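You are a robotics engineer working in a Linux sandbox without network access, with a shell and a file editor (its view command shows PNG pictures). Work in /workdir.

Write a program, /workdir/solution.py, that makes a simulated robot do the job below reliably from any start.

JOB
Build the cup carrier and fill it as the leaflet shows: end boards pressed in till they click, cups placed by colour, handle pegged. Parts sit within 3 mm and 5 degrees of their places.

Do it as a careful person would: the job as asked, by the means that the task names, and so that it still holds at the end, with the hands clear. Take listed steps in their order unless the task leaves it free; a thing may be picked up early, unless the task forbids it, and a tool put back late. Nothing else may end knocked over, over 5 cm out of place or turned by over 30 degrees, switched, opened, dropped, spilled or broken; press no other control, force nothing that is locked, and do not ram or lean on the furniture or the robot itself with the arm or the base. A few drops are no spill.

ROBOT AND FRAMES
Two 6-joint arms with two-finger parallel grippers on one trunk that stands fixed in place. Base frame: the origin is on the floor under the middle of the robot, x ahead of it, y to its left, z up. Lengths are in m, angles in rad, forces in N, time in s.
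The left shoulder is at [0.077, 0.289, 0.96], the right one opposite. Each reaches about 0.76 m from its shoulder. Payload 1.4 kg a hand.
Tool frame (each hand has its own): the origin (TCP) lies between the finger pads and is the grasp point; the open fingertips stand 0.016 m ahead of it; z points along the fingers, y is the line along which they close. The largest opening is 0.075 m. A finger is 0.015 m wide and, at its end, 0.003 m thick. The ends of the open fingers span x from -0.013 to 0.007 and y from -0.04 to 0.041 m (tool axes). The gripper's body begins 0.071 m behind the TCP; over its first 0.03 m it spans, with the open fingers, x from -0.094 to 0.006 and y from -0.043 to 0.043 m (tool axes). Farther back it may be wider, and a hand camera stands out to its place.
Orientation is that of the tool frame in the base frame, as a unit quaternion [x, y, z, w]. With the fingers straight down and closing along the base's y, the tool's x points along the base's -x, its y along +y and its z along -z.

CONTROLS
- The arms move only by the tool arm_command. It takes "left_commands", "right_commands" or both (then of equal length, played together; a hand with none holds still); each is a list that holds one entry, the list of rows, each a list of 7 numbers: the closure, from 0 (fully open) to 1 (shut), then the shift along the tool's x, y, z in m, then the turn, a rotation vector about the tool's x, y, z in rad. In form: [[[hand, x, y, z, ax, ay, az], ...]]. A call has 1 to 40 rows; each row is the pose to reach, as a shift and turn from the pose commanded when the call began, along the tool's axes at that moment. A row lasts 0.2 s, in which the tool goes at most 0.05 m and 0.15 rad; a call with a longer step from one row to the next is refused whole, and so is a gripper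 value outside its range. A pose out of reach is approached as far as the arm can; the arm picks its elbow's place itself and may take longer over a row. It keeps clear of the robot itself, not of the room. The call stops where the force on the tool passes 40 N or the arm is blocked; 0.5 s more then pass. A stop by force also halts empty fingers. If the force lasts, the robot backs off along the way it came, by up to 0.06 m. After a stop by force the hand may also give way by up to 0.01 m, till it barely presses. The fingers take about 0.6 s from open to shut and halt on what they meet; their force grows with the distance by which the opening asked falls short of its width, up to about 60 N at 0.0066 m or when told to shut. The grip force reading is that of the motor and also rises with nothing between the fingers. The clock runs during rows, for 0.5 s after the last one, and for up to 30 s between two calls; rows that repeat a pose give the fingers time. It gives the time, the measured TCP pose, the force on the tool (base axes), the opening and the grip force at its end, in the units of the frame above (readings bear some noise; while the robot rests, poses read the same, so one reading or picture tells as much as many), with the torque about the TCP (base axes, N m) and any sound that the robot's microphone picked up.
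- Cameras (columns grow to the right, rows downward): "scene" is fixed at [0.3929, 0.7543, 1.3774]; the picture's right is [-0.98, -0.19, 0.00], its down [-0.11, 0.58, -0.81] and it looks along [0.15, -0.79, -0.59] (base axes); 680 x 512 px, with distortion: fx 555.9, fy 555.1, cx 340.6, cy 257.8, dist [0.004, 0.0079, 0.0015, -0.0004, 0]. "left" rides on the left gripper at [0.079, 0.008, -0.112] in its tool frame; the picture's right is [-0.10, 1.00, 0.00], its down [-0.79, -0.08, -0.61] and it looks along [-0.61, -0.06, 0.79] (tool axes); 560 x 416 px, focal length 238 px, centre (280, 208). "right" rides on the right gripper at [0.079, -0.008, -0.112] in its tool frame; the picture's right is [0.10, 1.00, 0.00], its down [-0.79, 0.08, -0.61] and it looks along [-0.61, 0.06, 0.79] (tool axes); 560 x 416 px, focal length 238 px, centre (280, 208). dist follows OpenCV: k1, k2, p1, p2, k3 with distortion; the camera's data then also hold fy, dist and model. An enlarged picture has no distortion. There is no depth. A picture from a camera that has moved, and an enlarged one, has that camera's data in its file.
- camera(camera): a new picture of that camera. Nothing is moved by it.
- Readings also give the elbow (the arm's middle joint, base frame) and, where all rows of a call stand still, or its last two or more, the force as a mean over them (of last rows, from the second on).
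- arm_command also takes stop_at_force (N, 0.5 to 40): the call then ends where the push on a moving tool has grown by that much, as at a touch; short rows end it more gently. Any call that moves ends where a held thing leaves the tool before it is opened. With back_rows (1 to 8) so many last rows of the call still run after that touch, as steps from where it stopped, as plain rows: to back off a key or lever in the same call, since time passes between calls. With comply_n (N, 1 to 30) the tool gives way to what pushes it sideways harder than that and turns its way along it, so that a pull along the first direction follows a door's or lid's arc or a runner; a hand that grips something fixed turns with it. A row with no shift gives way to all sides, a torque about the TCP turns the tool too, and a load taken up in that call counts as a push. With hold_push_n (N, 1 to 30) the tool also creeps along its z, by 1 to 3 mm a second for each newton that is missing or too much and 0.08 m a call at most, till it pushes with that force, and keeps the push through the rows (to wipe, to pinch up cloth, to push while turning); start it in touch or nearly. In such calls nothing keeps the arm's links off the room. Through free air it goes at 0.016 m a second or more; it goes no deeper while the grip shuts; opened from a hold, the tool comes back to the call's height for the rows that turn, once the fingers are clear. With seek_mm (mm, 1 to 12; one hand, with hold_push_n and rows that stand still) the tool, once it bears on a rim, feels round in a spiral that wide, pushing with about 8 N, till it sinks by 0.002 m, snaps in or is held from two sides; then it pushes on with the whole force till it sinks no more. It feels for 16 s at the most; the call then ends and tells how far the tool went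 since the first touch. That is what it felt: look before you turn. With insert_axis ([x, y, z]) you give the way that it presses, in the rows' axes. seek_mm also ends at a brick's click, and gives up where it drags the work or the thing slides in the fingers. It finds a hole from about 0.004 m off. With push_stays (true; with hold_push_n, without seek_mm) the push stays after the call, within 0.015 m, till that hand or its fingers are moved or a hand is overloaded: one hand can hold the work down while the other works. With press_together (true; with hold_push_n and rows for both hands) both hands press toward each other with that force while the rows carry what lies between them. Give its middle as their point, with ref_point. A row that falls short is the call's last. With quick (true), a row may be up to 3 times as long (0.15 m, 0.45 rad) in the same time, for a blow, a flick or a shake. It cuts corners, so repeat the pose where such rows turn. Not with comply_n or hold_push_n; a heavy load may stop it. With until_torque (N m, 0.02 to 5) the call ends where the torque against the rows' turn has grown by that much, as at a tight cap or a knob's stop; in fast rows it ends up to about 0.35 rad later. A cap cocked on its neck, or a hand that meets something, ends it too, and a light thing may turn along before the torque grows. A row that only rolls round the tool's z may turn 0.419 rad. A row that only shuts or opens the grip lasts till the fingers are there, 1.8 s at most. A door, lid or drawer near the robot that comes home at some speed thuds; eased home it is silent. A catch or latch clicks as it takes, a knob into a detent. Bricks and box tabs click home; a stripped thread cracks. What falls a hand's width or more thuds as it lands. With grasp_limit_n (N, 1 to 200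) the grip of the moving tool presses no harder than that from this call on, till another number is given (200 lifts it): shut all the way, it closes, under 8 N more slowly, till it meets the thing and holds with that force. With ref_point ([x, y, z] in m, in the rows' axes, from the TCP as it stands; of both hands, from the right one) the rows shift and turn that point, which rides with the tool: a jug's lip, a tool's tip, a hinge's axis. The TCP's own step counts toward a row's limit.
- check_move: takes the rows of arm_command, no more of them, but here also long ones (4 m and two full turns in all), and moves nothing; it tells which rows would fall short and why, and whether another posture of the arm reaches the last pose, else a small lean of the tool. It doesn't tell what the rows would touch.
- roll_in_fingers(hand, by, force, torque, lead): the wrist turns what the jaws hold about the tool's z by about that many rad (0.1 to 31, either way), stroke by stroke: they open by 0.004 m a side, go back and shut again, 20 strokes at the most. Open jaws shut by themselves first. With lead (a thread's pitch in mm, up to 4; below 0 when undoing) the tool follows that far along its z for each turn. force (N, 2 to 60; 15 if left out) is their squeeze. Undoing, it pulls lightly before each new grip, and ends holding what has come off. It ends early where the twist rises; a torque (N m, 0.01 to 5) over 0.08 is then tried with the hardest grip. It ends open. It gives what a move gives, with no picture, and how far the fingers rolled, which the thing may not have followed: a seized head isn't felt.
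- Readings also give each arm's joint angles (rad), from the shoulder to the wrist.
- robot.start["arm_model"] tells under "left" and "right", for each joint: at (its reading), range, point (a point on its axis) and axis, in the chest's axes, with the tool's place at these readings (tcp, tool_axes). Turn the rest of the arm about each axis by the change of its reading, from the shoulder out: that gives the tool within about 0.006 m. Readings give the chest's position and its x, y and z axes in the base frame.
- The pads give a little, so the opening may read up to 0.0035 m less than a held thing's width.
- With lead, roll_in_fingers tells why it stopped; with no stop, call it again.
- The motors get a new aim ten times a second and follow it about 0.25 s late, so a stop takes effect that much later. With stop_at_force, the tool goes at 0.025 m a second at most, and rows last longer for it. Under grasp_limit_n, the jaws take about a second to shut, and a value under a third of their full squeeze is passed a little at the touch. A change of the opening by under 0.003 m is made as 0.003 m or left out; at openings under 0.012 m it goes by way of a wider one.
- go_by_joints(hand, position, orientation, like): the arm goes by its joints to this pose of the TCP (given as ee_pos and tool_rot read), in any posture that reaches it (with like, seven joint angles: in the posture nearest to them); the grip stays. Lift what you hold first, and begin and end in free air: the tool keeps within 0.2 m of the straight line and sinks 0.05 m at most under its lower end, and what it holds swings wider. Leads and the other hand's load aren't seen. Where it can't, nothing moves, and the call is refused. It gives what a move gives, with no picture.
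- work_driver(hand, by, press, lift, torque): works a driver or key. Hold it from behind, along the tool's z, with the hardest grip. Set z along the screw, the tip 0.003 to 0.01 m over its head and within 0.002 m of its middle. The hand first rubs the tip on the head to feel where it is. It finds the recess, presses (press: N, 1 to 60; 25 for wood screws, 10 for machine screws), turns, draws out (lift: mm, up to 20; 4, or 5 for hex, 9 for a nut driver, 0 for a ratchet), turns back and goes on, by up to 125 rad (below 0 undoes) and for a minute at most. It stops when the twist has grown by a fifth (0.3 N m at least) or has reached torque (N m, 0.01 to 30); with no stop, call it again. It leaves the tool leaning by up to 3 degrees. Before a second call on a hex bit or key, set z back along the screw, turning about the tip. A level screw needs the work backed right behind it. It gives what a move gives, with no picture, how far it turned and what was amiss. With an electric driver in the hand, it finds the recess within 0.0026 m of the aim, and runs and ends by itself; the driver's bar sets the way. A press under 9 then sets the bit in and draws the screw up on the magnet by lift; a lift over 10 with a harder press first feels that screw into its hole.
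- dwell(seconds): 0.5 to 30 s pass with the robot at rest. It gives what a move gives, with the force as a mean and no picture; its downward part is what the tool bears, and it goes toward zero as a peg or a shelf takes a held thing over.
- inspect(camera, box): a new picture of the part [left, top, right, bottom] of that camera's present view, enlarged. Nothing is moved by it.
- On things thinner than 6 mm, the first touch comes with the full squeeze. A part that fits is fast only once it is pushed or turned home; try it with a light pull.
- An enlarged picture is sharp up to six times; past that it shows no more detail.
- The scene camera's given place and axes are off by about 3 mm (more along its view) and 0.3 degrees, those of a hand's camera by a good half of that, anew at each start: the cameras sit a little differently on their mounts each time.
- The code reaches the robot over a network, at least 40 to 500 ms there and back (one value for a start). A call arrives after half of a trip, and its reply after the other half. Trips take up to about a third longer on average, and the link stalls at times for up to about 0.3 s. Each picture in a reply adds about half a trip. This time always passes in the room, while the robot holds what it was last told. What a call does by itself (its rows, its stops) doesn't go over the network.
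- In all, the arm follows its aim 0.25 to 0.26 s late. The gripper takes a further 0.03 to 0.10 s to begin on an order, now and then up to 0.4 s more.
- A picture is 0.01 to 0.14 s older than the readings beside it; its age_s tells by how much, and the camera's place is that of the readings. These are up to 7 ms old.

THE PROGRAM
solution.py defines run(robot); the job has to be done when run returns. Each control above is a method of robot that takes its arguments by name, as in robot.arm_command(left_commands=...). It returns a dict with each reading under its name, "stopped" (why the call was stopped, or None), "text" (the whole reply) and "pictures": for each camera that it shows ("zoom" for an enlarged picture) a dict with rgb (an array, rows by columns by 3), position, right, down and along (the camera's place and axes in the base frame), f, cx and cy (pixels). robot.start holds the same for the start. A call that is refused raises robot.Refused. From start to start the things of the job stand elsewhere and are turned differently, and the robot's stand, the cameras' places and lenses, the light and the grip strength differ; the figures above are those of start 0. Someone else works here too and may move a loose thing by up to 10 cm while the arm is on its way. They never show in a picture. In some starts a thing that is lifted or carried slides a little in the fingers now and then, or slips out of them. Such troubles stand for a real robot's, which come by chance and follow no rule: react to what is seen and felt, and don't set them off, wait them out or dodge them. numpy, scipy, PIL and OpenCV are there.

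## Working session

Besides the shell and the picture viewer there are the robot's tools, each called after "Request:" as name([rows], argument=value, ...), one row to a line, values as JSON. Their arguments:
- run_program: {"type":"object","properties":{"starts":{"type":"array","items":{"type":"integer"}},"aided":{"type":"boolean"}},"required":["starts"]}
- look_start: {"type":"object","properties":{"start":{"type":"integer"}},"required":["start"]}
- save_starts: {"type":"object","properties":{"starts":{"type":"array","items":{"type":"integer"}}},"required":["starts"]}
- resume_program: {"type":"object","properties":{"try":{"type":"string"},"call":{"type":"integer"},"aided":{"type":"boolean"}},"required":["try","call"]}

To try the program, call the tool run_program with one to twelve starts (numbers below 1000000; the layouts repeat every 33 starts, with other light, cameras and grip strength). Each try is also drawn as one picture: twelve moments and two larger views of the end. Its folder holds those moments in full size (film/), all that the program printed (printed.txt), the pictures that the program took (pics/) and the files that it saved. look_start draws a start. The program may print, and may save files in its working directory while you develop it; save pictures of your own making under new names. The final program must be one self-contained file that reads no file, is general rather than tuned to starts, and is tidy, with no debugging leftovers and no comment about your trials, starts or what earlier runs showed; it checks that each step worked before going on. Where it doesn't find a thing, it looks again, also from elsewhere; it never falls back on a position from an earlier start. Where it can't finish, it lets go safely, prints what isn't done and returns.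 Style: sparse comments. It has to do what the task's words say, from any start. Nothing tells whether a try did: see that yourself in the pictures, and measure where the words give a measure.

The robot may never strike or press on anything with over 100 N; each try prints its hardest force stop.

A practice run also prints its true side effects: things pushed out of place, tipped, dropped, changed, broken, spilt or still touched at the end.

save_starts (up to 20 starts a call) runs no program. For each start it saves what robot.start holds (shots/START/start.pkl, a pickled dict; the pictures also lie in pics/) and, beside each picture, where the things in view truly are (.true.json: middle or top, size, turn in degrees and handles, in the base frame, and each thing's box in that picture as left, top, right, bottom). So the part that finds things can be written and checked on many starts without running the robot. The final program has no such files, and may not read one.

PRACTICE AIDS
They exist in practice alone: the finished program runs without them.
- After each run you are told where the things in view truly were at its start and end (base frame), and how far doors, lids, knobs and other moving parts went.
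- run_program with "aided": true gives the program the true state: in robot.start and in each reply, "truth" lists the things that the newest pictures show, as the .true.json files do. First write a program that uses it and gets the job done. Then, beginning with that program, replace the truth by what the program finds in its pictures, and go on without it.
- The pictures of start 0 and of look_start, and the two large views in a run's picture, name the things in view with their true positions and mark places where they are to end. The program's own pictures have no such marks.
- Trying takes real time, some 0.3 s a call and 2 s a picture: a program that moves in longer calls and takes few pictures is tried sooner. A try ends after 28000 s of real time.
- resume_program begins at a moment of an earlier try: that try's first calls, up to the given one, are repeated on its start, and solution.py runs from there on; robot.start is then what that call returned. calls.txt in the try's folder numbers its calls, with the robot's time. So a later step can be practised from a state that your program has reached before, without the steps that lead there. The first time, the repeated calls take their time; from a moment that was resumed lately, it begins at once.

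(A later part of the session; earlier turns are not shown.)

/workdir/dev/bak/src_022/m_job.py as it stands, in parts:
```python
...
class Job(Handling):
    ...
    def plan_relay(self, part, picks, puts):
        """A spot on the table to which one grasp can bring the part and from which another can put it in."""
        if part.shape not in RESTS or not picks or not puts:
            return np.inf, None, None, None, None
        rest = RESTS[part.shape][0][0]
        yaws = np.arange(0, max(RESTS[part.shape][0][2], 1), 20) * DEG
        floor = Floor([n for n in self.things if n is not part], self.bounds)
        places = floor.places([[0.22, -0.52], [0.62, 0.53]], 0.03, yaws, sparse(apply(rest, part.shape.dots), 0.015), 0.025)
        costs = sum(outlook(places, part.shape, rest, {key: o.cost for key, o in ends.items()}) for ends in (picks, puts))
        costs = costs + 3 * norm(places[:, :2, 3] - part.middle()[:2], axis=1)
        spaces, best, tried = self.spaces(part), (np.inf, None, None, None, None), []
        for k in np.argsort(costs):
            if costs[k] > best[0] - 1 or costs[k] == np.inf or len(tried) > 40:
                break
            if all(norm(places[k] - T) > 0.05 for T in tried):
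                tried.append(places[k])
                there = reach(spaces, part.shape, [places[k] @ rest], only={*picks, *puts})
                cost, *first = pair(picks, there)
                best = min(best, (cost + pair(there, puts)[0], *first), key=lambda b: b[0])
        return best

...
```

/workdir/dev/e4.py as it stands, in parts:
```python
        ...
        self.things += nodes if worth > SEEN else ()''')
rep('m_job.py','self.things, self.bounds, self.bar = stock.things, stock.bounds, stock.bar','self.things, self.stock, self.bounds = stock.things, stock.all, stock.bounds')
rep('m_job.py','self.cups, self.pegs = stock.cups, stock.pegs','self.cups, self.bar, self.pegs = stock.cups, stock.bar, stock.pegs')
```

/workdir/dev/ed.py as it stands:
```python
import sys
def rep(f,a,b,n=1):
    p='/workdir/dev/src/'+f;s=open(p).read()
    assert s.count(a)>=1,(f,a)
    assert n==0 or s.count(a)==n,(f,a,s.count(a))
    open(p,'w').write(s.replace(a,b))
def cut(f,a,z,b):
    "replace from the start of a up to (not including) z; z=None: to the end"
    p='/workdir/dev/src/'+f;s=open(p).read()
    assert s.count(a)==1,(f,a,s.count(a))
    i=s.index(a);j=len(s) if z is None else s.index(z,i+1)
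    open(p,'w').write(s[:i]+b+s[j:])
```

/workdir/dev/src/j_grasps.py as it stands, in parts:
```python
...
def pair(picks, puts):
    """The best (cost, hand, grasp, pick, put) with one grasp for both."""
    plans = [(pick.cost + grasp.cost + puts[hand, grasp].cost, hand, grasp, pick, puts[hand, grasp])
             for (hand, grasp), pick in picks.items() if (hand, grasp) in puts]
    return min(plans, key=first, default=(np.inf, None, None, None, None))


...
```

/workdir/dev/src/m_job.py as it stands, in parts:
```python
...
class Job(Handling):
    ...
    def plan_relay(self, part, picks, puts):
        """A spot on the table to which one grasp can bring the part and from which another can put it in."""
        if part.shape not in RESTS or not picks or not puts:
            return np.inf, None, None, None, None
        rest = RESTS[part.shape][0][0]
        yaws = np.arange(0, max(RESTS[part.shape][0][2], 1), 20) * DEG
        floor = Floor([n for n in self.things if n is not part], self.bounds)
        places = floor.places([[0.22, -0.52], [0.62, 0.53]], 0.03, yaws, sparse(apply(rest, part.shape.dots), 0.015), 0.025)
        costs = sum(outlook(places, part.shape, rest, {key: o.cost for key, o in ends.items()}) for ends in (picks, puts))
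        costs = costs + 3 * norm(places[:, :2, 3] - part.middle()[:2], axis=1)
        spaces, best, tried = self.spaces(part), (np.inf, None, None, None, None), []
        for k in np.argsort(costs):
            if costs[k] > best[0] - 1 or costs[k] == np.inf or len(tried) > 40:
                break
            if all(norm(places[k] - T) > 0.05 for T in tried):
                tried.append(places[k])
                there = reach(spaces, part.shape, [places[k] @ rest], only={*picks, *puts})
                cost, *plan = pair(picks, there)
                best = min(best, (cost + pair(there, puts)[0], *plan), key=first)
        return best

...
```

Request:
run_program(starts=[0,1,12,15,16,2,4,6,7,8,9,10], aided=true)

```text
start 0: the program ran to its end; ended at 1149 s after 681 calls; force stops 0; side effects: none; picture: runs/023_start0/film.png
truly, at the start (base frame, m): carrier base middle [0.545, 0.001, 0.737], turned 2.0 degrees; long slat middle [0.549, 0.226, 0.761], turned 28.0 degrees; long slat middle [0.565, 0.194, 0.761], turned 28.0 degrees; long slat middle [0.582, 0.162, 0.761], turned 28.0 degrees; cross slat middle [0.515, 0.29, 0.757], turned -62.0 degrees; cross slat middle [0.532, 0.258, 0.757], turned -62.0 degrees; tall tea cup middle [0.396, -0.245, 0.766], turned -97.0 degrees; tall tea cup middle [0.543, -0.332, 0.766], turned 21.0 degrees; tall tea cup middle [0.428, -0.321, 0.766], turned 84.0 degrees; tall tea cup middle [0.518, -0.185, 0.766], turned -84.0 degrees; tall tea cup middle [0.609, -0.191, 0.766], turned -4.0 degrees; tall tea cup middle [0.589, -0.418, 0.766], turned -80.0 degrees; handle bar middle [0.653, -0.356, 0.738], turned -84.0 degrees; handle peg middle [0.379, -0.417, 0.737], turned 164.0 degrees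; handle peg middle [0.496, -0.498, 0.737], turned -126.0 degrees; end board middle [0.482, 0.354, 0.805], turned -62.0 degrees
truly, at the end (base frame, m): carrier base middle [0.413, 0.001, 0.737], turned -87.0 degrees; long slat middle [0.475, 0.005, 0.761], turned -87.0 degrees; long slat middle [0.351, -0.002, 0.761], turned -87.0 degrees; long slat middle [0.413, 0.001, 0.761], turned -87.0 degrees; cross slat middle [0.414, -0.03, 0.765], turned -87.0 degrees; cross slat middle [0.411, 0.032, 0.765], turned -87.0 degrees; tall tea cup middle [0.379, 0.063, 0.78], turned -36.0 degrees; tall tea cup middle [0.448, -0.058, 0.78], turned 99.0 degrees; tall tea cup middle [0.445, 0.004, 0.78], turned 131.0 degrees; tall tea cup middle [0.383, 0.0, 0.78], turned -23.0 degrees; tall tea cup middle [0.44, 0.066, 0.78], turned 96.0 degrees; tall tea cup middle [0.386, -0.061, 0.78], turned -107.0 degrees; handle bar middle [0.413, 0.0, 0.857], turned 93.0 degrees; handle peg middle [0.419, -0.106, 0.866], turned 175.0 degrees; handle peg middle [0.496, -0.498, 0.737], turned -126.0 degrees; end board middle [0.418, -0.092, 0.806], turned -87.0 degrees
the white cup is not where it was
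EXC TypeError("'list' object is not callable")

start 1: the program ran to its end; ended at 606 s after 317 calls; force stops 0; side effects: none; picture: runs/023_start1/film.png
truly, at the start (base frame, m): carrier base middle [0.449, -0.005, 0.737], turned 9.0 degrees; long slat middle [0.536, 0.221, 0.761], turned -21.0 degrees; long slat middle [0.523, 0.188, 0.761], turned -21.0 degrees; long slat middle [0.51, 0.154, 0.761], turned -21.0 degrees; cross slat middle [0.562, 0.289, 0.757], turned -111.0 degrees; cross slat middle [0.549, 0.255, 0.757], turned -111.0 degrees; tall tea cup middle [0.388, -0.175, 0.766], turned 101.0 degrees; tall tea cup middle [0.407, -0.3, 0.766], turned -160.0 degrees; tall tea cup middle [0.363, -0.426, 0.766], turned 133.0 degrees; tall tea cup middle [0.469, -0.153, 0.766], turned -124.0 degrees; tall tea cup middle [0.581, -0.162, 0.766], turned -103.0 degrees; tall tea cup middle [0.524, -0.273, 0.766], turned -42.0 degrees; handle bar middle [0.631, -0.345, 0.738], turned -85.0 degrees; handle peg middle [0.405, -0.5, 0.737], turned 46.0 degrees; handle peg middle [0.457, -0.372, 0.737], turned 55.0 degrees; end board middle [0.588, 0.356, 0.805], turned -111.0 degrees
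truly, at the end (base frame, m): carrier base middle [0.437, 0.025, 0.737], turned -62.0 degrees; long slat middle [0.438, 0.025, 0.761], turned -62.0 degrees; long slat middle [0.382, -0.004, 0.761], turned -62.0 degrees; long slat middle [0.492, 0.055, 0.761], turned -62.0 degrees; cross slat middle [0.564, 0.183, 0.762], turned -150.0 degrees; cross slat middle [0.423, 0.052, 0.765], turned -62.0 degrees; tall tea cup middle [0.388, -0.175, 0.766], turned 101.0 degrees; tall tea cup middle [0.407, -0.3, 0.766], turned -160.0 degrees; tall tea cup middle [0.363, -0.426, 0.766], turned 133.0 degrees; tall tea cup middle [0.469, -0.153, 0.766], turned -124.0 degrees; tall tea cup middle [0.581, -0.162, 0.766], turned -103.0 degrees; tall tea cup middle [0.524, -0.273, 0.766], turned -42.0 degrees; handle bar middle [0.631, -0.345, 0.738], turned -85.0 degrees; handle peg middle [0.405, -0.5, 0.737], turned 46.0 degrees; handle peg middle [0.457, -0.372, 0.737], turned 55.0 degrees; end board middle [0.588, 0.356, 0.805], turned -111.0 degrees
the cross slat slipped out of the left hand
the cross slat was missed
the cross slat was missed
the cross slat was missed
the cross slat was missed
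the cross slat was missed
the cross slat was missed
the cross slat was missed
giving up: the cross slat was missed, time and again
not put in: cross slat, end board, end board, green cup, green cup, blue cup, blue cup, white cup, white cup, handle bar, peg, peg

start 12: the program ran to its end; ended at 1169 s after 683 calls; force stops 0; side effects: cc handle is still touched; picture: runs/023_start12/film.png
truly, at the start (base frame, m): carrier base middle [0.421, -0.002, 0.737], turned 97.0 degrees; long slat middle [0.424, 0.287, 0.761], turned 7.0 degrees; long slat middle [0.428, 0.251, 0.761], turned 7.0 degrees; long slat middle [0.432, 0.215, 0.761], turned 7.0 degrees; cross slat middle [0.415, 0.358, 0.757], turned -83.0 degrees; cross slat middle [0.419, 0.323, 0.757], turned -83.0 degrees; tall tea cup middle [0.273, -0.196, 0.766], turned 102.0 degrees; tall tea cup middle [0.376, -0.262, 0.766], turned -148.0 degrees; tall tea cup middle [0.251, -0.276, 0.766], turned 5.0 degrees; tall tea cup middle [0.503, -0.203, 0.766], turned -6.0 degrees; tall tea cup middle [0.392, -0.179, 0.766], turned -83.0 degrees; tall tea cup middle [0.559, -0.311, 0.766], turned -34.0 degrees; handle bar middle [0.561, 0.037, 0.738], turned 84.0 degrees; handle peg middle [0.439, -0.369, 0.737], turned -45.0 degrees; handle peg middle [0.342, -0.395, 0.761], turned 107.0 degrees; end board middle [0.406, 0.43, 0.805], turned -83.0 degrees
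truly, at the end (base frame, m): carrier base middle [0.394, -0.029, 0.737], turned 53.0 degrees; long slat middle [0.345, 0.008, 0.761], turned -127.0 degrees; long slat middle [0.444, -0.067, 0.761], turned -127.0 degrees; long slat middle [0.394, -0.029, 0.761], turned -127.0 degrees; cross slat middle [0.376, -0.054, 0.765], turned -127.0 degrees; cross slat middle [0.413, -0.004, 0.765], turned -127.0 degrees; tall tea cup middle [0.381, -0.097, 0.78], turned 84.0 degrees; tall tea cup middle [0.406, 0.04, 0.78], turned -155.0 degrees; tall tea cup middle [0.371, -0.01, 0.78], turned 88.0 degrees; tall tea cup middle [0.42, -0.047, 0.78], turned 48.0 degrees; tall tea cup middle [0.457, 0.001, 0.78], turned -27.0 degrees; tall tea cup middle [0.332, -0.061, 0.78], turned 37.0 degrees; handle bar middle [0.25, -0.219, 0.899], turned 53.0 degrees; handle peg middle [0.439, -0.369, 0.737], turned -45.0 degrees; handle peg middle [0.342, -0.395, 0.761], turned 107.0 degrees; end board middle [0.338, -0.103, 0.806], turned 53.0 degrees
the right arm was stopped: out of reach
the right arm was stopped: out of reach
EXC TypeError("'list' object is not callable")

start 15: the program ran to its end; ended at 1145 s after 634 calls; force stops 0; side effects: none; picture: runs/023_start15/film.png
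truly, at the start (base frame, m): carrier base middle [0.598, -0.062, 0.737], turned -6.0 degrees; long slat middle [0.431, 0.289, 0.761], turned -4.0 degrees; long slat middle [0.428, 0.253, 0.761], turned -4.0 degrees; long slat middle [0.426, 0.217, 0.761], turned -4.0 degrees; cross slat middle [0.435, 0.361, 0.757], turned -94.0 degrees; cross slat middle [0.433, 0.325, 0.757], turned -94.0 degrees; tall tea cup middle [0.369, -0.203, 0.766], turned -72.0 degrees; tall tea cup middle [0.484, -0.299, 0.766], turned 1.0 degrees; tall tea cup middle [0.351, -0.333, 0.766], turned 116.0 degrees; tall tea cup middle [0.61, -0.212, 0.766], turned 2.0 degrees; tall tea cup middle [0.448, -0.224, 0.766], turned -20.0 degrees; tall tea cup middle [0.567, -0.285, 0.766], turned -10.0 degrees; handle bar middle [0.751, -0.356, 0.738], turned 36.0 degrees; handle peg middle [0.427, -0.35, 0.737], turned -101.0 degrees; handle peg middle [0.591, -0.421, 0.737], turned -47.0 degrees; end board middle [0.44, 0.433, 0.805], turned -94.0 degrees
truly, at the end (base frame, m): carrier base middle [0.411, 0.0, 0.737], turned -96.0 degrees; long slat middle [0.411, 0.0, 0.761], turned -96.0 degrees; long slat middle [0.473, -0.006, 0.761], turned -96.0 degrees; long slat middle [0.35, 0.006, 0.761], turned -96.0 degrees; cross slat middle [0.408, -0.031, 0.765], turned -96.0 degrees; cross slat middle [0.414, 0.031, 0.765], turned -96.0 degrees; tall tea cup middle [0.435, -0.064, 0.78], turned 26.0 degrees; tall tea cup middle [0.386, 0.067, 0.78], turned 82.0 degrees; tall tea cup middle [0.381, 0.003, 0.78], turned -176.0 degrees; tall tea cup middle [0.444, -0.004, 0.78], turned 26.0 degrees; tall tea cup middle [0.375, -0.057, 0.78], turned 80.0 degrees; tall tea cup middle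 [0.448, 0.059, 0.78], turned 89.0 degrees; handle bar middle [0.412, 0.0, 0.857], turned 84.0 degrees; handle peg middle [0.427, -0.35, 0.737], turned -101.0 degrees; handle peg middle [0.401, -0.106, 0.866], turned 178.0 degrees; end board middle [0.402, -0.093, 0.806], turned -96.0 degrees
the right arm was stopped: stopped in row 7 (right hand): the held thing left the tool; the commanded pose is now the measured one
the green cup slipped out of the right hand
EXC TypeError("'list' object is not callable")

start 16: the program ran to its end; ended at 1408 s after 809 calls; force stops 0; side effects: none; picture: runs/023_start16/film.png
truly, at the start (base frame, m): carrier base middle [0.468, -0.023, 0.737], turned 38.0 degrees; long slat middle [0.541, 0.246, 0.761], turned -26.0 degrees; long slat middle [0.525, 0.213, 0.761], turned -26.0 degrees; long slat middle [0.51, 0.181, 0.761], turned -26.0 degrees; cross slat middle [0.573, 0.31, 0.757], turned -116.0 degrees; cross slat middle [0.557, 0.278, 0.757], turned -116.0 degrees; tall tea cup middle [0.349, -0.199, 0.766], turned 83.0 degrees; tall tea cup middle [0.5, -0.35, 0.766], turned 6.0 degrees; tall tea cup middle [0.421, -0.276, 0.766], turned 17.0 degrees; tall tea cup middle [0.685, -0.069, 0.766], turned -170.0 degrees; tall tea cup middle [0.517, -0.214, 0.766], turned 6.0 degrees; tall tea cup middle [0.6, -0.263, 0.766], turned 42.0 degrees; handle bar middle [0.675, -0.261, 0.738], turned -83.0 degrees; handle peg middle [0.396, -0.433, 0.761], turned -33.0 degrees; handle peg middle [0.555, -0.41, 0.737], turned 2.0 degrees; end board middle [0.604, 0.375, 0.805], turned -116.0 degrees
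truly, at the end (base frame, m): carrier base middle [0.413, 0.001, 0.737], turned 98.0 degrees; long slat middle [0.474, 0.009, 0.761], turned -82.0 degrees; long slat middle [0.413, 0.001, 0.761], turned -82.0 degrees; long slat middle [0.351, -0.007, 0.761], turned 98.0 degrees; cross slat middle [0.417, -0.03, 0.765], turned -82.0 degrees; cross slat middle [0.408, 0.032, 0.765], turned -82.0 degrees; tall tea cup middle [0.374, 0.06, 0.78], turned 136.0 degrees; tall tea cup middle [0.452, -0.055, 0.78], turned 89.0 degrees; tall tea cup middle [0.382, -0.002, 0.78], turned 99.0 degrees; tall tea cup middle [0.444, 0.005, 0.78], turned -131.0 degrees; tall tea cup middle [0.391, -0.064, 0.78], turned 135.0 degrees; tall tea cup middle [0.436, 0.067, 0.78], turned 157.0 degrees; handle bar middle [0.413, 0.001, 0.857], turned 97.0 degrees; handle peg middle [0.427, -0.106, 0.866], turned 82.0 degrees; handle peg middle [0.555, -0.41, 0.737], turned 2.0 degrees; end board middle [0.401, 0.093, 0.806], turned -83.0 degrees
EXC TypeError("'list' object is not callable")

start 2: the program ran to its end; ended at 1063 s after 680 calls; force stops 0; side effects: none; picture: runs/023_start2/film.png
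truly, at the start (base frame, m): carrier base middle [0.465, 0.016, 0.737], turned -1.0 degrees; long slat middle [0.45, 0.268, 0.761], turned -32.0 degrees; long slat middle [0.431, 0.238, 0.761], turned -32.0 degrees; long slat middle [0.412, 0.208, 0.761], turned -32.0 degrees; cross slat middle [0.489, 0.329, 0.757], turned -122.0 degrees; cross slat middle [0.47, 0.299, 0.757], turned -122.0 degrees; tall tea cup middle [0.376, -0.133, 0.766], turned 67.0 degrees; tall tea cup middle [0.44, -0.297, 0.766], turned -127.0 degrees; tall tea cup middle [0.304, -0.221, 0.766], turned -29.0 degrees; tall tea cup middle [0.615, -0.135, 0.766], turned 18.0 degrees; tall tea cup middle [0.485, -0.156, 0.766], turned -154.0 degrees; tall tea cup middle [0.524, -0.274, 0.766], turned -10.0 degrees; handle bar middle [0.711, -0.251, 0.738], turned -178.0 degrees; handle peg middle [0.391, -0.443, 0.737], turned -105.0 degrees; handle peg middle [0.543, -0.381, 0.737], turned 47.0 degrees; end board middle [0.528, 0.39, 0.805], turned -122.0 degrees
truly, at the end (base frame, m): carrier base middle [0.355, 0.057, 0.737], turned -91.0 degrees; long slat middle [0.355, 0.057, 0.761], turned -91.0 degrees; long slat middle [0.293, 0.058, 0.761], turned -91.0 degrees; long slat middle [0.417, 0.056, 0.761], turned -91.0 degrees; cross slat middle [0.354, 0.026, 0.765], turned -91.0 degrees; cross slat middle [0.355, 0.088, 0.765], turned -91.0 degrees; tall tea cup middle [0.325, 0.12, 0.78], turned 99.0 degrees; tall tea cup middle [0.386, -0.004, 0.78], turned -67.0 degrees; tall tea cup middle [0.326, 0.058, 0.78], turned 15.0 degrees; tall tea cup middle [0.387, 0.056, 0.78], turned 48.0 degrees; tall tea cup middle [0.323, -0.003, 0.78], turned -128.0 degrees; tall tea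 cup middle [0.386, 0.118, 0.78], turned 108.0 degrees; handle bar middle [0.355, 0.057, 0.857], turned -91.0 degrees; handle peg middle [0.353, -0.05, 0.866], turned -161.0 degrees; handle peg middle [0.543, -0.381, 0.737], turned 47.0 degrees; end board middle [0.353, -0.036, 0.806], turned 89.0 degrees
the left hand was held up on its way
the cross slat slid in the fingers
the left hand was held up on its way
the left arm was stopped: out of reach
EXC TypeError("'list' object is not callable")

start 4: the program ran to its end; ended at 360 s after 196 calls; force stops 0; side effects: none; picture: runs/023_start4/film.png
truly, at the start (base frame, m): carrier base middle [0.519, -0.022, 0.737], turned -100.0 degrees; long slat middle [0.571, 0.231, 0.761], turned -8.0 degrees; long slat middle [0.566, 0.195, 0.761], turned -8.0 degrees; long slat middle [0.561, 0.16, 0.761], turned -8.0 degrees; cross slat middle [0.581, 0.302, 0.757], turned -98.0 degrees; cross slat middle [0.576, 0.267, 0.757], turned -98.0 degrees; tall tea cup middle [0.377, -0.341, 0.766], turned 107.0 degrees; tall tea cup middle [0.386, -0.225, 0.766], turned 175.0 degrees; tall tea cup middle [0.353, -0.435, 0.766], turned -164.0 degrees; tall tea cup middle [0.561, -0.216, 0.766], turned 10.0 degrees; tall tea cup middle [0.481, -0.212, 0.766], turned 6.0 degrees; tall tea cup middle [0.536, -0.32, 0.766], turned 159.0 degrees; handle bar middle [0.693, -0.349, 0.738], turned -90.0 degrees; handle peg middle [0.44, -0.509, 0.737], turned -133.0 degrees; handle peg middle [0.487, -0.434, 0.761], turned -3.0 degrees; end board middle [0.59, 0.374, 0.805], turned -98.0 degrees
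truly, at the end (base frame, m): carrier base middle [0.415, 0.002, 0.737], turned -86.0 degrees; long slat middle [0.353, -0.002, 0.761], turned -86.0 degrees; long slat middle [0.415, 0.002, 0.761], turned -86.0 degrees; long slat middle [0.561, 0.16, 0.761], turned -8.0 degrees; cross slat middle [0.581, 0.302, 0.757], turned -98.0 degrees; cross slat middle [0.576, 0.267, 0.757], turned -98.0 degrees; tall tea cup middle [0.377, -0.341, 0.766], turned 107.0 degrees; tall tea cup middle [0.386, -0.225, 0.766], turned 175.0 degrees; tall tea cup middle [0.353, -0.435, 0.766], turned -164.0 degrees; tall tea cup middle [0.561, -0.216, 0.766], turned 10.0 degrees; tall tea cup middle [0.481, -0.212, 0.766], turned 6.0 degrees; tall tea cup middle [0.536, -0.32, 0.766], turned 159.0 degrees; handle bar middle [0.693, -0.349, 0.738], turned -90.0 degrees; handle peg middle [0.44, -0.509, 0.737], turned -133.0 degrees; handle peg middle [0.487, -0.434, 0.761], turned -3.0 degrees; end board middle [0.59, 0.374, 0.805], turned -98.0 degrees
the long slat slipped out of the left hand
the long slat was missed
the long slat was missed
the long slat was missed
the long slat was missed
the long slat was missed
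the long slat was missed
the long slat was missed
giving up: the long slat was missed, time and again
not put in: long slat, long slat, cross slat, cross slat, end board, end board, green cup, green cup, blue cup, blue cup, white cup, white cup, handle bar, peg, peg

start 6: the program ran to its end; ended at 308 s after 172 calls; force stops 0; side effects: none; picture: runs/023_start6/film.png
truly, at the start (base frame, m): carrier base middle [0.466, 0.046, 0.737], turned -32.0 degrees; long slat middle [0.397, 0.288, 0.761], turned 9.0 degrees; long slat middle [0.403, 0.253, 0.761], turned 9.0 degrees; long slat middle [0.408, 0.217, 0.761], turned 9.0 degrees; cross slat middle [0.387, 0.359, 0.757], turned -81.0 degrees; cross slat middle [0.392, 0.324, 0.757], turned -81.0 degrees; tall tea cup middle [0.319, -0.123, 0.766], turned -9.0 degrees; tall tea cup middle [0.433, -0.28, 0.766], turned -20.0 degrees; tall tea cup middle [0.346, -0.211, 0.766], turned -30.0 degrees; tall tea cup middle [0.549, -0.213, 0.766], turned -5.0 degrees; tall tea cup middle [0.434, -0.202, 0.766], turned 88.0 degrees; tall tea cup middle [0.56, -0.39, 0.766], turned -103.0 degrees; handle bar middle [0.617, -0.304, 0.738], turned -90.0 degrees; handle peg middle [0.313, -0.337, 0.737], turned 168.0 degrees; handle peg middle [0.487, -0.45, 0.737], turned -55.0 degrees; end board middle [0.376, 0.431, 0.805], turned -81.0 degrees
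truly, at the end (base frame, m): carrier base middle [0.384, 0.05, 0.737], turned -77.0 degrees; long slat middle [0.383, 0.05, 0.761], turned -77.0 degrees; long slat middle [0.323, 0.036, 0.761], turned -77.0 degrees; long slat middle [0.444, 0.064, 0.761], turned -77.0 degrees; cross slat middle [0.387, 0.359, 0.757], turned -81.0 degrees; cross slat middle [0.376, 0.08, 0.765], turned -77.0 degrees; tall tea cup middle [0.319, -0.123, 0.766], turned -9.0 degrees; tall tea cup middle [0.433, -0.28, 0.766], turned -20.0 degrees; tall tea cup middle [0.346, -0.211, 0.766], turned -30.0 degrees; tall tea cup middle [0.549, -0.213, 0.766], turned -5.0 degrees; tall tea cup middle [0.434, -0.202, 0.766], turned 88.0 degrees; tall tea cup middle [0.56, -0.39, 0.766], turned -103.0 degrees; handle bar middle [0.617, -0.304, 0.738], turned -90.0 degrees; handle peg middle [0.313, -0.337, 0.737], turned 168.0 degrees; handle peg middle [0.487, -0.45, 0.737], turned -55.0 degrees; end board middle [0.376, 0.43, 0.805], turned -81.0 degrees
EXC TypeError("'list' object is not callable")

start 7: the program ran to its end; ended at 1482 s after 817 calls; force stops 0; side effects: none; picture: runs/023_start7/film.png
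truly, at the start (base frame, m): carrier base middle [0.473, -0.019, 0.737], turned 97.0 degrees; long slat middle [0.453, 0.28, 0.761], turned 18.0 degrees; long slat middle [0.464, 0.245, 0.761], turned 18.0 degrees; long slat middle [0.475, 0.211, 0.761], turned 18.0 degrees; cross slat middle [0.431, 0.348, 0.757], turned -72.0 degrees; cross slat middle [0.442, 0.314, 0.757], turned -72.0 degrees; tall tea cup middle [0.333, -0.156, 0.766], turned 19.0 degrees; tall tea cup middle [0.376, -0.232, 0.766], turned 14.0 degrees; tall tea cup middle [0.284, -0.269, 0.766], turned -158.0 degrees; tall tea cup middle [0.537, -0.205, 0.766], turned 12.0 degrees; tall tea cup middle [0.468, -0.21, 0.766], turned -1.0 degrees; tall tea cup middle [0.512, -0.295, 0.766], turned 30.0 degrees; handle bar middle [0.71, -0.327, 0.738], turned -15.0 degrees; handle peg middle [0.392, -0.33, 0.737], turned 163.0 degrees; handle peg middle [0.44, -0.422, 0.761], turned 4.0 degrees; end board middle [0.408, 0.417, 0.805], turned -72.0 degrees
truly, at the end (base frame, m): carrier base middle [0.373, 0.008, 0.737], turned 81.0 degrees; long slat middle [0.312, 0.017, 0.761], turned -99.0 degrees; long slat middle [0.434, -0.001, 0.761], turned -99.0 degrees; long slat middle [0.373, 0.008, 0.761], turned -99.0 degrees; cross slat middle [0.368, -0.022, 0.765], turned -99.0 degrees; cross slat middle [0.377, 0.039, 0.765], turned -99.0 degrees; tall tea cup middle [0.394, -0.056, 0.78], turned 131.0 degrees; tall tea cup middle [0.351, 0.075, 0.78], turned 32.0 degrees; tall tea cup middle [0.405, 0.005, 0.78], turned -123.0 degrees; tall tea cup middle [0.343, 0.013, 0.78], turned 63.0 degrees; tall tea cup middle [0.334, -0.048, 0.78], turned 81.0 degrees; tall tea cup middle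 [0.413, 0.065, 0.78], turned 137.0 degrees; handle bar middle [0.373, 0.008, 0.857], turned 81.0 degrees; handle peg middle [0.389, 0.114, 0.866], turned 165.0 degrees; handle peg middle [0.356, -0.098, 0.866], turned 97.0 degrees; end board middle [0.387, 0.1, 0.806], turned -98.0 degrees
off its place: long slat by 214.2 mm

start 8: the program ran to its end; ended at 456 s after 230 calls; force stops 0; side effects: none; picture: runs/023_start8/film.png
truly, at the start (base frame, m): carrier base middle [0.472, 0.02, 0.737], turned -163.0 degrees; long slat middle [0.475, 0.246, 0.761], turned -13.0 degrees; long slat middle [0.467, 0.211, 0.761], turned -13.0 degrees; long slat middle [0.459, 0.176, 0.761], turned -13.0 degrees; cross slat middle [0.49, 0.316, 0.757], turned -103.0 degrees; cross slat middle [0.482, 0.281, 0.757], turned -103.0 degrees; tall tea cup middle [0.314, -0.148, 0.766], turned 70.0 degrees; tall tea cup middle [0.365, -0.255, 0.766], turned -71.0 degrees; tall tea cup middle [0.285, -0.269, 0.766], turned -104.0 degrees; tall tea cup middle [0.554, -0.191, 0.766], turned -88.0 degrees; tall tea cup middle [0.481, -0.21, 0.766], turned 10.0 degrees; tall tea cup middle [0.532, -0.365, 0.766], turned 175.0 degrees; handle bar middle [0.602, -0.292, 0.738], turned -90.0 degrees; handle peg middle [0.306, -0.326, 0.737], turned -102.0 degrees; handle peg middle [0.383, -0.412, 0.761], turned 10.0 degrees; end board middle [0.506, 0.386, 0.805], turned -103.0 degrees
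truly, at the end (base frame, m): carrier base middle [0.395, 0.006, 0.737], turned 107.0 degrees; long slat middle [0.394, 0.006, 0.761], turned -73.0 degrees; long slat middle [0.335, -0.012, 0.761], turned -73.0 degrees; long slat middle [0.453, 0.024, 0.761], turned -73.0 degrees; cross slat middle [0.403, -0.024, 0.765], turned -73.0 degrees; cross slat middle [0.385, 0.036, 0.765], turned -73.0 degrees; tall tea cup middle [0.314, -0.148, 0.766], turned 70.0 degrees; tall tea cup middle [0.365, -0.255, 0.766], turned -71.0 degrees; tall tea cup middle [0.285, -0.269, 0.766], turned -104.0 degrees; tall tea cup middle [0.554, -0.191, 0.766], turned -88.0 degrees; tall tea cup middle [0.481, -0.21, 0.766], turned 10.0 degrees; tall tea cup middle [0.532, -0.365, 0.766], turned 175.0 degrees; handle bar middle [0.602, -0.292, 0.738], turned -90.0 degrees; handle peg middle [0.306, -0.326, 0.737], turned -102.0 degrees; handle peg middle [0.383, -0.412, 0.761], turned 10.0 degrees; end board middle [0.506, 0.387, 0.805], turned -103.0 degrees
the left arm was stopped: out of reach
the left arm was stopped: out of reach
the left arm was stopped: out of reach
the left arm was stopped: out of reach
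the left arm was stopped: out of reach
the left arm was stopped: out of reach
the left arm was stopped: out of reach
giving up: the left arm was stopped: out of reach, time and again
the left arm was stopped: out of reach
not put in: end board, end board, green cup, green cup, blue cup, blue cup, white cup, white cup, handle bar, peg, peg

start 9: the program ran to its end; ended at 1559 s after 753 calls; force stops 0; side effects: none; picture: runs/023_start9/film.png
truly, at the start (base frame, m): carrier base middle [0.416, 0.021, 0.737], turned -11.0 degrees; long slat middle [0.483, 0.302, 0.761], turned 32.0 degrees; long slat middle [0.502, 0.271, 0.761], turned 32.0 degrees; long slat middle [0.521, 0.241, 0.761], turned 32.0 degrees; cross slat middle [0.445, 0.363, 0.757], turned -58.0 degrees; cross slat middle [0.464, 0.332, 0.757], turned -58.0 degrees; tall tea cup middle [0.258, -0.141, 0.766], turned -138.0 degrees; tall tea cup middle [0.358, -0.274, 0.766], turned 27.0 degrees; tall tea cup middle [0.261, -0.338, 0.766], turned 94.0 degrees; tall tea cup middle [0.458, -0.193, 0.766], turned 123.0 degrees; tall tea cup middle [0.352, -0.145, 0.766], turned -12.0 degrees; tall tea cup middle [0.518, -0.305, 0.766], turned -41.0 degrees; handle bar middle [0.388, -0.459, 0.738], turned 2.0 degrees; handle peg middle [0.439, -0.323, 0.737], turned -71.0 degrees; handle peg middle [0.492, -0.419, 0.737], turned -125.0 degrees; end board middle [0.407, 0.424, 0.805], turned -58.0 degrees
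truly, at the end (base frame, m): carrier base middle [0.378, 0.038, 0.737], turned -85.0 degrees; long slat middle [0.44, 0.043, 0.761], turned -86.0 degrees; long slat middle [0.316, 0.033, 0.761], turned -85.0 degrees; long slat middle [0.378, 0.038, 0.761], turned -86.0 degrees; cross slat middle [0.38, 0.007, 0.765], turned -85.0 degrees; cross slat middle [0.375, 0.069, 0.765], turned -85.0 degrees; tall tea cup middle [0.341, 0.097, 0.78], turned 106.0 degrees; tall tea cup middle [0.414, -0.02, 0.78], turned 92.0 degrees; tall tea cup middle [0.41, 0.041, 0.78], turned 159.0 degrees; tall tea cup middle [0.347, 0.036, 0.78], turned -172.0 degrees; tall tea cup middle [0.353, -0.026, 0.78], turned 81.0 degrees; tall tea cup middle [0.405, 0.103, 0.78], turned 69.0 degrees; handle bar middle [0.379, 0.037, 0.857], turned 95.0 degrees; handle peg middle [0.387, -0.07, 0.866], turned 60.0 degrees; handle peg middle [0.371, 0.144, 0.873], turned 12.0 degrees; end board middle [0.385, -0.055, 0.806], turned -85.0 degrees
the peg is not where it was
the right hand was held up on its way
the right hand was held up on its way
the right hand was held up on its way
the right hand was held up on its way
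the right hand was held up on its way
the right hand has no clear way back
the right hand has no clear way back
the right hand has no clear way back
the right hand has no clear way back
the right hand has no clear way back
the right hand has no clear way back
the right hand has no clear way back
giving up: the right hand has no clear way back, time and again
the right hand has no clear way back
the carrier is built, filled and pegged

start 10: the program ran to its end; ended at 468 s after 237 calls; force stops 0; side effects: none; picture: runs/023_start10/film.png
truly, at the start (base frame, m): carrier base middle [0.466, -0.018, 0.737], turned -79.0 degrees; long slat middle [0.491, 0.27, 0.761], turned -19.0 degrees; long slat middle [0.479, 0.236, 0.761], turned -19.0 degrees; long slat middle [0.467, 0.202, 0.761], turned -19.0 degrees; cross slat middle [0.515, 0.338, 0.757], turned -109.0 degrees; cross slat middle [0.503, 0.304, 0.757], turned -109.0 degrees; tall tea cup middle [0.366, -0.201, 0.766], turned 55.0 degrees; tall tea cup middle [0.465, -0.317, 0.766], turned 10.0 degrees; tall tea cup middle [0.33, -0.318, 0.766], turned 26.0 degrees; tall tea cup middle [0.526, -0.221, 0.766], turned 5.0 degrees; tall tea cup middle [0.455, -0.229, 0.766], turned -2.0 degrees; tall tea cup middle [0.636, -0.21, 0.766], turned 14.0 degrees; handle bar middle [0.577, -0.289, 0.738], turned 90.0 degrees; handle peg middle [0.508, -0.453, 0.737], turned 143.0 degrees; handle peg middle [0.307, -0.429, 0.737], turned 112.0 degrees; end board middle [0.539, 0.406, 0.805], turned -109.0 degrees
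truly, at the end (base frame, m): carrier base middle [0.466, -0.018, 0.737], turned -80.0 degrees; long slat middle [0.527, -0.007, 0.761], turned -80.0 degrees; long slat middle [0.466, -0.018, 0.761], turned -80.0 degrees; long slat middle [0.405, -0.029, 0.761], turned -80.0 degrees; cross slat middle [0.483, 0.364, 0.769], turned -109.0 degrees; cross slat middle [0.461, 0.012, 0.765], turned -80.0 degrees; tall tea cup middle [0.366, -0.201, 0.766], turned 55.0 degrees; tall tea cup middle [0.465, -0.317, 0.766], turned 10.0 degrees; tall tea cup middle [0.33, -0.318, 0.766], turned 26.0 degrees; tall tea cup middle [0.526, -0.221, 0.766], turned 5.0 degrees; tall tea cup middle [0.455, -0.229, 0.766], turned -2.0 degrees; tall tea cup middle [0.636, -0.21, 0.766], turned 14.0 degrees; handle bar middle [0.577, -0.289, 0.738], turned 90.0 degrees; handle peg middle [0.508, -0.453, 0.737], turned 143.0 degrees; handle peg middle [0.307, -0.429, 0.737], turned 112.0 degrees; end board middle [0.539, 0.406, 0.805], turned -109.0 degrees
the cross slat slipped out of the left hand
giving up: the cross slat was not found
not put in: cross slat, end board, end board, green cup, green cup, blue cup, blue cup, white cup, white cup, handle bar, peg, peg
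```

```bash
cd /workdir
cd dev; python - <<'E'
from ed import *
rep('m_job.py','''                cost, *first = pair(picks, there)
                best = min(best, (cost + pair(there, puts)[0], *first), key=first)''','''                cost, *plan = pair(picks, there)
                best = min(best, (cost + pair(there, puts)[0], *plan), key=first)''')
E
cd ../runs; for s in 1 4 10 15; do echo == $s; grep -n -m1 -B12 -A14 "UPSET.*\(slipped\|left the tool\)" 023_start$s/log.txt | cut -c1-220; done
```

```text
== 1
145-194 362s SITS cross slat 0.00048450513773023665
146-194 362s checkpoint
147-194 362s drag 10.0 14.9 None
148-194 362s PLAN cross slat left True 10.7 [-45.1   0.   47.    0.  128.    0. ] 0.00855703283734514 0.006082561614317287 [0.8972 1.1976 0.8202 1.2156 2.4442 1.6925]
149-195 366s travel left [0, 1, 0]
150-197 371s look [1.5] [0.69] 33 [ 0.7  3.5 -2.1 -0.2  0.3  0.2] [0.53, 0.24, 1.06] 0.75 [0.75]
151-199 374s look [2.3] [0.65] 30 [ 0.8 -0.4  2.3 -0.8  0.4  1. ] [1.06, 0.97, 0.97] 0.81 [0.81]
152-202 379s at [-0.2 -0.7  0.3  0.   0.1  0.1]
153-203 381s shut 0.0068 [ 0.1 -0.6  0.3  0.2  0.1  0.1]
154-204 384s travel right [0, 1, 0]
155-205 390s travel left [1, 2, 2]
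156-207 396s    reply left stopped in row 11 (left hand): the held thing left the tool; the commanded pose is now the measured one
157:207 396s UPSET the cross slat slipped out of the left hand
158-207 396s checkpoint
159-211 402s again cross slat 1 0.39 [0.5693 0.1751 0.751 ]
160-211 402s travel left [0, 1, 0]
161-214 408s again cross slat 2 0.43 [0.5547 0.2093 0.751 ]
162-214 408s travel left [0, 1, 0]
163-216 414s again cross slat 3 0.45 [0.5583 0.172  0.751 ]
164-216 414s travel left [0, 1, 0]
165-218 420s again cross slat 4 0.44 [0.5579 0.2081 0.751 ]
166-218 420s travel left [0, 1, 0]
167-220 427s again cross slat 5 0.44 [0.5579 0.2081 0.751 ]
168-220 427s travel left [0, 1, 0]
169-222 433s again cross slat 6 0.45 [0.5597 0.2093 0.751 ]
170-222 433s drag 7.1 11.6 (array([461.8,  14.7, 730. ,   0. ,  -0. , -49.1]), array([440. ,  20. , 730. ,   0. ,   0. , -64.1]), 'long slat', 'left')
171-223 438s travel left [0, 1, 0]
== 4
55-84 142s travel left [0, 1, 0]
56-86 147s look [1.2] [0.68] 16 [ 0.3 -1.9  0.5 -0.1 -0.4 -0.1] [0.95, 0.92, 0.92] 0.55 [0.55]
57-88 149s look [1.6] [0.66] 33 [ 1.1 -0.8  2.5 -0.2 -0.1  0. ] [0.9, 0.92, 0.92] 0.52 [0.52]
58-91 154s at [-1.7 -0.5 -2.1 -0.1 -0.3 -0. ]
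59-92 156s shut 0.005 [-1.2 -0.2 -1.3 -0.2 -0.2 -0.1]
60-93 158s travel right [0, 1, 0]
61-94 164s travel left [1, 2, 2]
62-97 174s watch 1.7 1265 [ 0.0957  0.2277 -0.1703]
63-97 174s travel right [0, 1, 0]
64-100 179s look [1.4, 2.9] [0.73, 0.8] 11 [ 0.7  1.  -0.1  0.3  0.7 -0.1] [ 0.7  0.1  1.5 -0.5 -0.   0.2] [1.12, 1.12] 0.72 [0.57, 0.81]
65-100 179s      seen [ 1.   0.6 32.5 -1.2 -0.2 -0.1] [-0.7  0.3  0.4] [ 0.8 -0.8  3.1  0.9 -0.6 -0.3]
66-101 181s    reply left stopped in row 5 (left hand): the held thing left the tool; the commanded pose is now the measured one
67:101 181s UPSET the long slat slipped out of the left hand
68-101 181s checkpoint
69-105 186s again long slat 1 0.3 [ 0.3135 -0.1243  0.755 ]
70-105 186s travel right [0, 1, 0]
71-107 192s again long slat 2 0.3 [ 0.3186 -0.1319  0.755 ]
72-107 192s travel left [0, 1, 0]
73-110 197s again long slat 3 0.31 [0.3219 0.1093 0.755 ]
74-110 197s travel right [0, 1, 0]
75-112 204s again long slat 4 0.45 [0.3189 0.1231 0.755 ]
76-112 204s travel right [0, 1, 0]
77-113 210s travel left [0, 1, 0]
78-115 215s again long slat 5 0.55 [0.3139 0.0447 0.755 ]
79-115 215s PLAN long slat right True 1.8 [ -2.    0.   44.9   0.  170.    0. ] 0.019478093651303964 0.020023936572851266 [ 0.7263  0.9173  1.2594  0.8426  1.4089 -0.9356]
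80-115 215s travel left [0, 1, 0]
81-117 223s travel right [0, 1, 0]
== 10
143-190 333s SITS cross slat 0.0008737942575511857
144-190 333s checkpoint
145-190 333s drag 9.0 11.9 None
146-190 333s PLAN cross slat left True 9.0 [-45.1   0.   47.    0.  128.    0. ] 0.008984880883664292 0.005569560338368004 [0.9373 0.8338 1.5785 0.2361 2.3187 0.875 ]
147-191 336s travel left [0, 1, 0]
148-193 341s look [1.6] [0.72] 40 [ 0.2 -0.5 -1.1 -0.1  0.1  0.2] [1.09, 1.1] 0.78 [0.78]
149-195 344s look [2.4] [0.7] 39 [ 1.3  0.   0.5 -0.   0.3 -0. ] [1.1, 1.05, 1.05] 0.81 [0.81]
150-197 348s at [-0.6 -1.5 -0.1  0.2 -0.2  0.1]
151-198 350s shut 0.0067 [-0.1 -1.8  0.   0.1 -0.1  0.2]
152-199 353s travel right [0, 1, 0]
153-200 360s travel left [1, 2, 2]
154-201 363s    reply left stopped in row 4 (left hand): the held thing left the tool; the commanded pose is now the measured one
155:201 363s UPSET the cross slat slipped out of the left hand
156-201 363s checkpoint
157-205 368s again cross slat 1 0.48 [0.5509 0.3507 0.751 ]
158-205 368s travel left [0, 1, 0]
159-208 375s again cross slat 2 0.49 [0.4764 0.354  0.751 ]
160-208 375s travel left [0, 1, 0]
161-210 380s again cross slat 3 0.4 [0.4817 0.3505 0.751 ]
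162-210 380s travel left [0, 1, 0]
163-213 391s again cross slat 4 0.4 [0.4817 0.3505 0.751 ]
164-213 391s travel left [0, 1, 0]
165-215 398s again cross slat 5 0.44 [0.4765 0.3522 0.751 ]
166-215 398s travel left [0, 1, 0]
167-217 403s again cross slat 6 0.19 [0.5419 0.5292 0.751 ]
168-217 403s travel left [0, 1, 0]
169-219 409s again cross slat 7 0.2 [0.5019 0.5328 0.751 ]
== 15
253-331 590s      seen [-0.  -0.2  1.5 -0.  -0.1  0.1] [-0.2 -0.4 -0.3] [-0.1  0.1 -1.2 -0.5 -0.4 -0. ]
254-336 596s look [3.5, 3.4] [0.81, 0.81] 15 [ 0.4  0.3 -0.1  0.  -0.   0.1] [-0.   0.  -0.4 -0.  -0.  -0.1] [1.22, 1.22] 0.82 [0.84, 0.79]
255-336 596s      seen [-0.1  0.3 -0.4 -0.1 -0.1  0. ] [ 0.2  0.7 -0.3] [0. 0. 0. 0. 0. 0.]
256-336 596s SITS green cup 0.0005845936001868635
257-336 596s checkpoint
258-336 596s PLAN green cup right True 3.3 [ -4.5   0.   72.9   0.  146.    0. ] 0.026134622966069776 0.010298965299761159 [ 0.8552  0.5916  1.7661  0.1459  1.5345 -0.0746]
259-337 603s travel right [0, 2, 4]
260-340 615s look [1.7] [0.83] 7 [-0.2  2.4  2.5 -0.5  0.5  0.2] [1.26, 1.26] 0.85 [0.85]
261-342 617s look [2.5] [0.83] 0 [-0.1 -0.1  0.3 -0.  -0.   0. ] [1.25, 1.25] 0.84 [0.84]
262-343 620s at [-1.1  0.7 -0.9  0.1 -0.  -0. ]
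263-344 622s shut 0.0476 [-0.4  0.3 -0.2  0.1 -0.1 -0.2]
264-345 624s    reply right stopped in row 7 (right hand): the held thing left the tool; the commanded pose is now the measured one
265:345 624s UPSET the right arm was stopped: stopped in row 7 (right hand): the held thing left the tool; the commanded pose is now the measured one
266-345 624s checkpoint
267-345 624s PLAN green cup right True 2.7 [ -4.5   0.   72.9   0.  146.    0. ] None 0.0102989652997611 [ 0.8538  0.5774  1.7889  0.126   1.5457 -0.0794]
268-345 624s travel left [1, 2, 0]
269-347 633s travel right [2, 2, 3]
270-348 636s UPSET the green cup slipped out of the right hand
271-348 636s checkpoint
272-352 641s again green cup 1 0.81 [ 0.4792 -0.3004  0.766 ]
273-352 641s PLAN green cup right True 3.4 [ -4.5   0.   72.9   0.  146.    0. ] 0.02442117657554741 0.01029896529976115 [ 0.8551  0.583   1.785   0.1258  1.5445 -0.0778]
274-353 648s travel right [0, 1, 0]
275-356 650s look [1.7] [0.84] 2 [ 0.2  0.5  2.4 -0.2  0.2  0.1] [1.25, 1.25] 0.83 [0.83]
276-358 652s look [2.5] [0.83] 0 [-0.4 -0.4  0.1  0.  -0.1 -0. ] [1.25, 1.25] 0.83 [0.83]
277-359 655s at [-0.5 -1.2 -0.3  0.2  0.  -0.1]
278-360 658s shut 0.0474 [ 0.5 -1.3  0.5  0.2  0.2 -0.2]
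279-361 660s travel right [2, 2, 3]
```

```bash
cd /workdir/runs; for d in 023_start*; do echo == $d; grep -E "reconsidered|UPSET" $d/log.txt | cut -c1-130 | head -8; done
```

```text
== 023_start0
83 144s reconsidered [-0.4 62.   6.2 -0.4  0.1 -0.1] [-0.4 62.1  6.1 -0.3  0.1 -0.2] [0.67, 0.64, 0.7]
505 852s UPSET the white cup is not where it was
== 023_start1
207 396s UPSET the cross slat slipped out of the left hand
247 486s UPSET the cross slat was missed
259 506s UPSET the cross slat was missed
271 526s UPSET the cross slat was missed
282 544s UPSET the cross slat was missed
293 563s UPSET the cross slat was missed
304 581s UPSET the cross slat was missed
316 601s UPSET the cross slat was missed
== 023_start10
201 363s UPSET the cross slat slipped out of the left hand
== 023_start12
682 1168s UPSET the right arm was stopped: out of reach
683 1169s UPSET the right arm was stopped: out of reach
== 023_start15
345 624s UPSET the right arm was stopped: stopped in row 7 (right hand): the held thing left the tool; the commanded pose is now t
348 636s UPSET the green cup slipped out of the right hand
== 023_start16
== 023_start2
183 300s UPSET the left hand was held up on its way
188 313s reconsidered [10.2  0.1  8.   1.   2.5 -0.2] [-6.2 -0.1  1.9 -0.  32.  -0.1] [0.51, 0.0, 0.44, 0.44, 0.43, 0.44, 0.43, 0.
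188 313s UPSET the cross slat slid in the fingers
226 382s UPSET the left hand was held up on its way
482 804s UPSET the left arm was stopped: out of reach
== 023_start4
101 181s UPSET the long slat slipped out of the left hand
128 242s UPSET the long slat was missed
140 258s UPSET the long slat was missed
151 284s UPSET the long slat was missed
163 310s UPSET the long slat was missed
175 325s UPSET the long slat was missed
185 339s UPSET the long slat was missed
195 353s UPSET the long slat was missed
== 023_start6
81 149s reconsidered [  0.1   0.    6.3  -0.1   0.  180. ] [  0.1  -0.2   6.3  -0.1   0.5 180. ] [0.62, 0.62, 0.65]
== 023_start7
435 831s reconsidered [-4.   0.1 -4.6  0.  -0.3 -0. ] [-2.2  0.  -6.1  0.1 -3.9 -0. ] [0.62, 0.66, 0.48, 0.61, 0.49, 0.67, 0.43, 0
== 023_start8
79 164s reconsidered [-0.9 62.   6.1 -0.3 -0.1 -0.1] [-0.9 62.3  6.1  0.1 -0.1 -0. ] [0.56, 0.52, 0.61]
216 425s UPSET the left arm was stopped: out of reach
218 428s UPSET the left arm was stopped: out of reach
220 432s UPSET the left arm was stopped: out of reach
222 436s UPSET the left arm was stopped: out of reach
224 440s UPSET the left arm was stopped: out of reach
226 444s UPSET the left arm was stopped: out of reach
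228 448s UPSET the left arm was stopped: out of reach
== 023_start9
574 1198s UPSET the peg is not where it was
743 1487s UPSET the right hand was held up on its way
745 1494s UPSET the right hand was held up on its way
747 1502s UPSET the right hand was held up on its way
750 1515s UPSET the right hand was held up on its way
752 1521s UPSET the right hand was held up on its way
752 1521s UPSET the right hand has no clear way back
752 1521s UPSET the right hand has no clear way back
```

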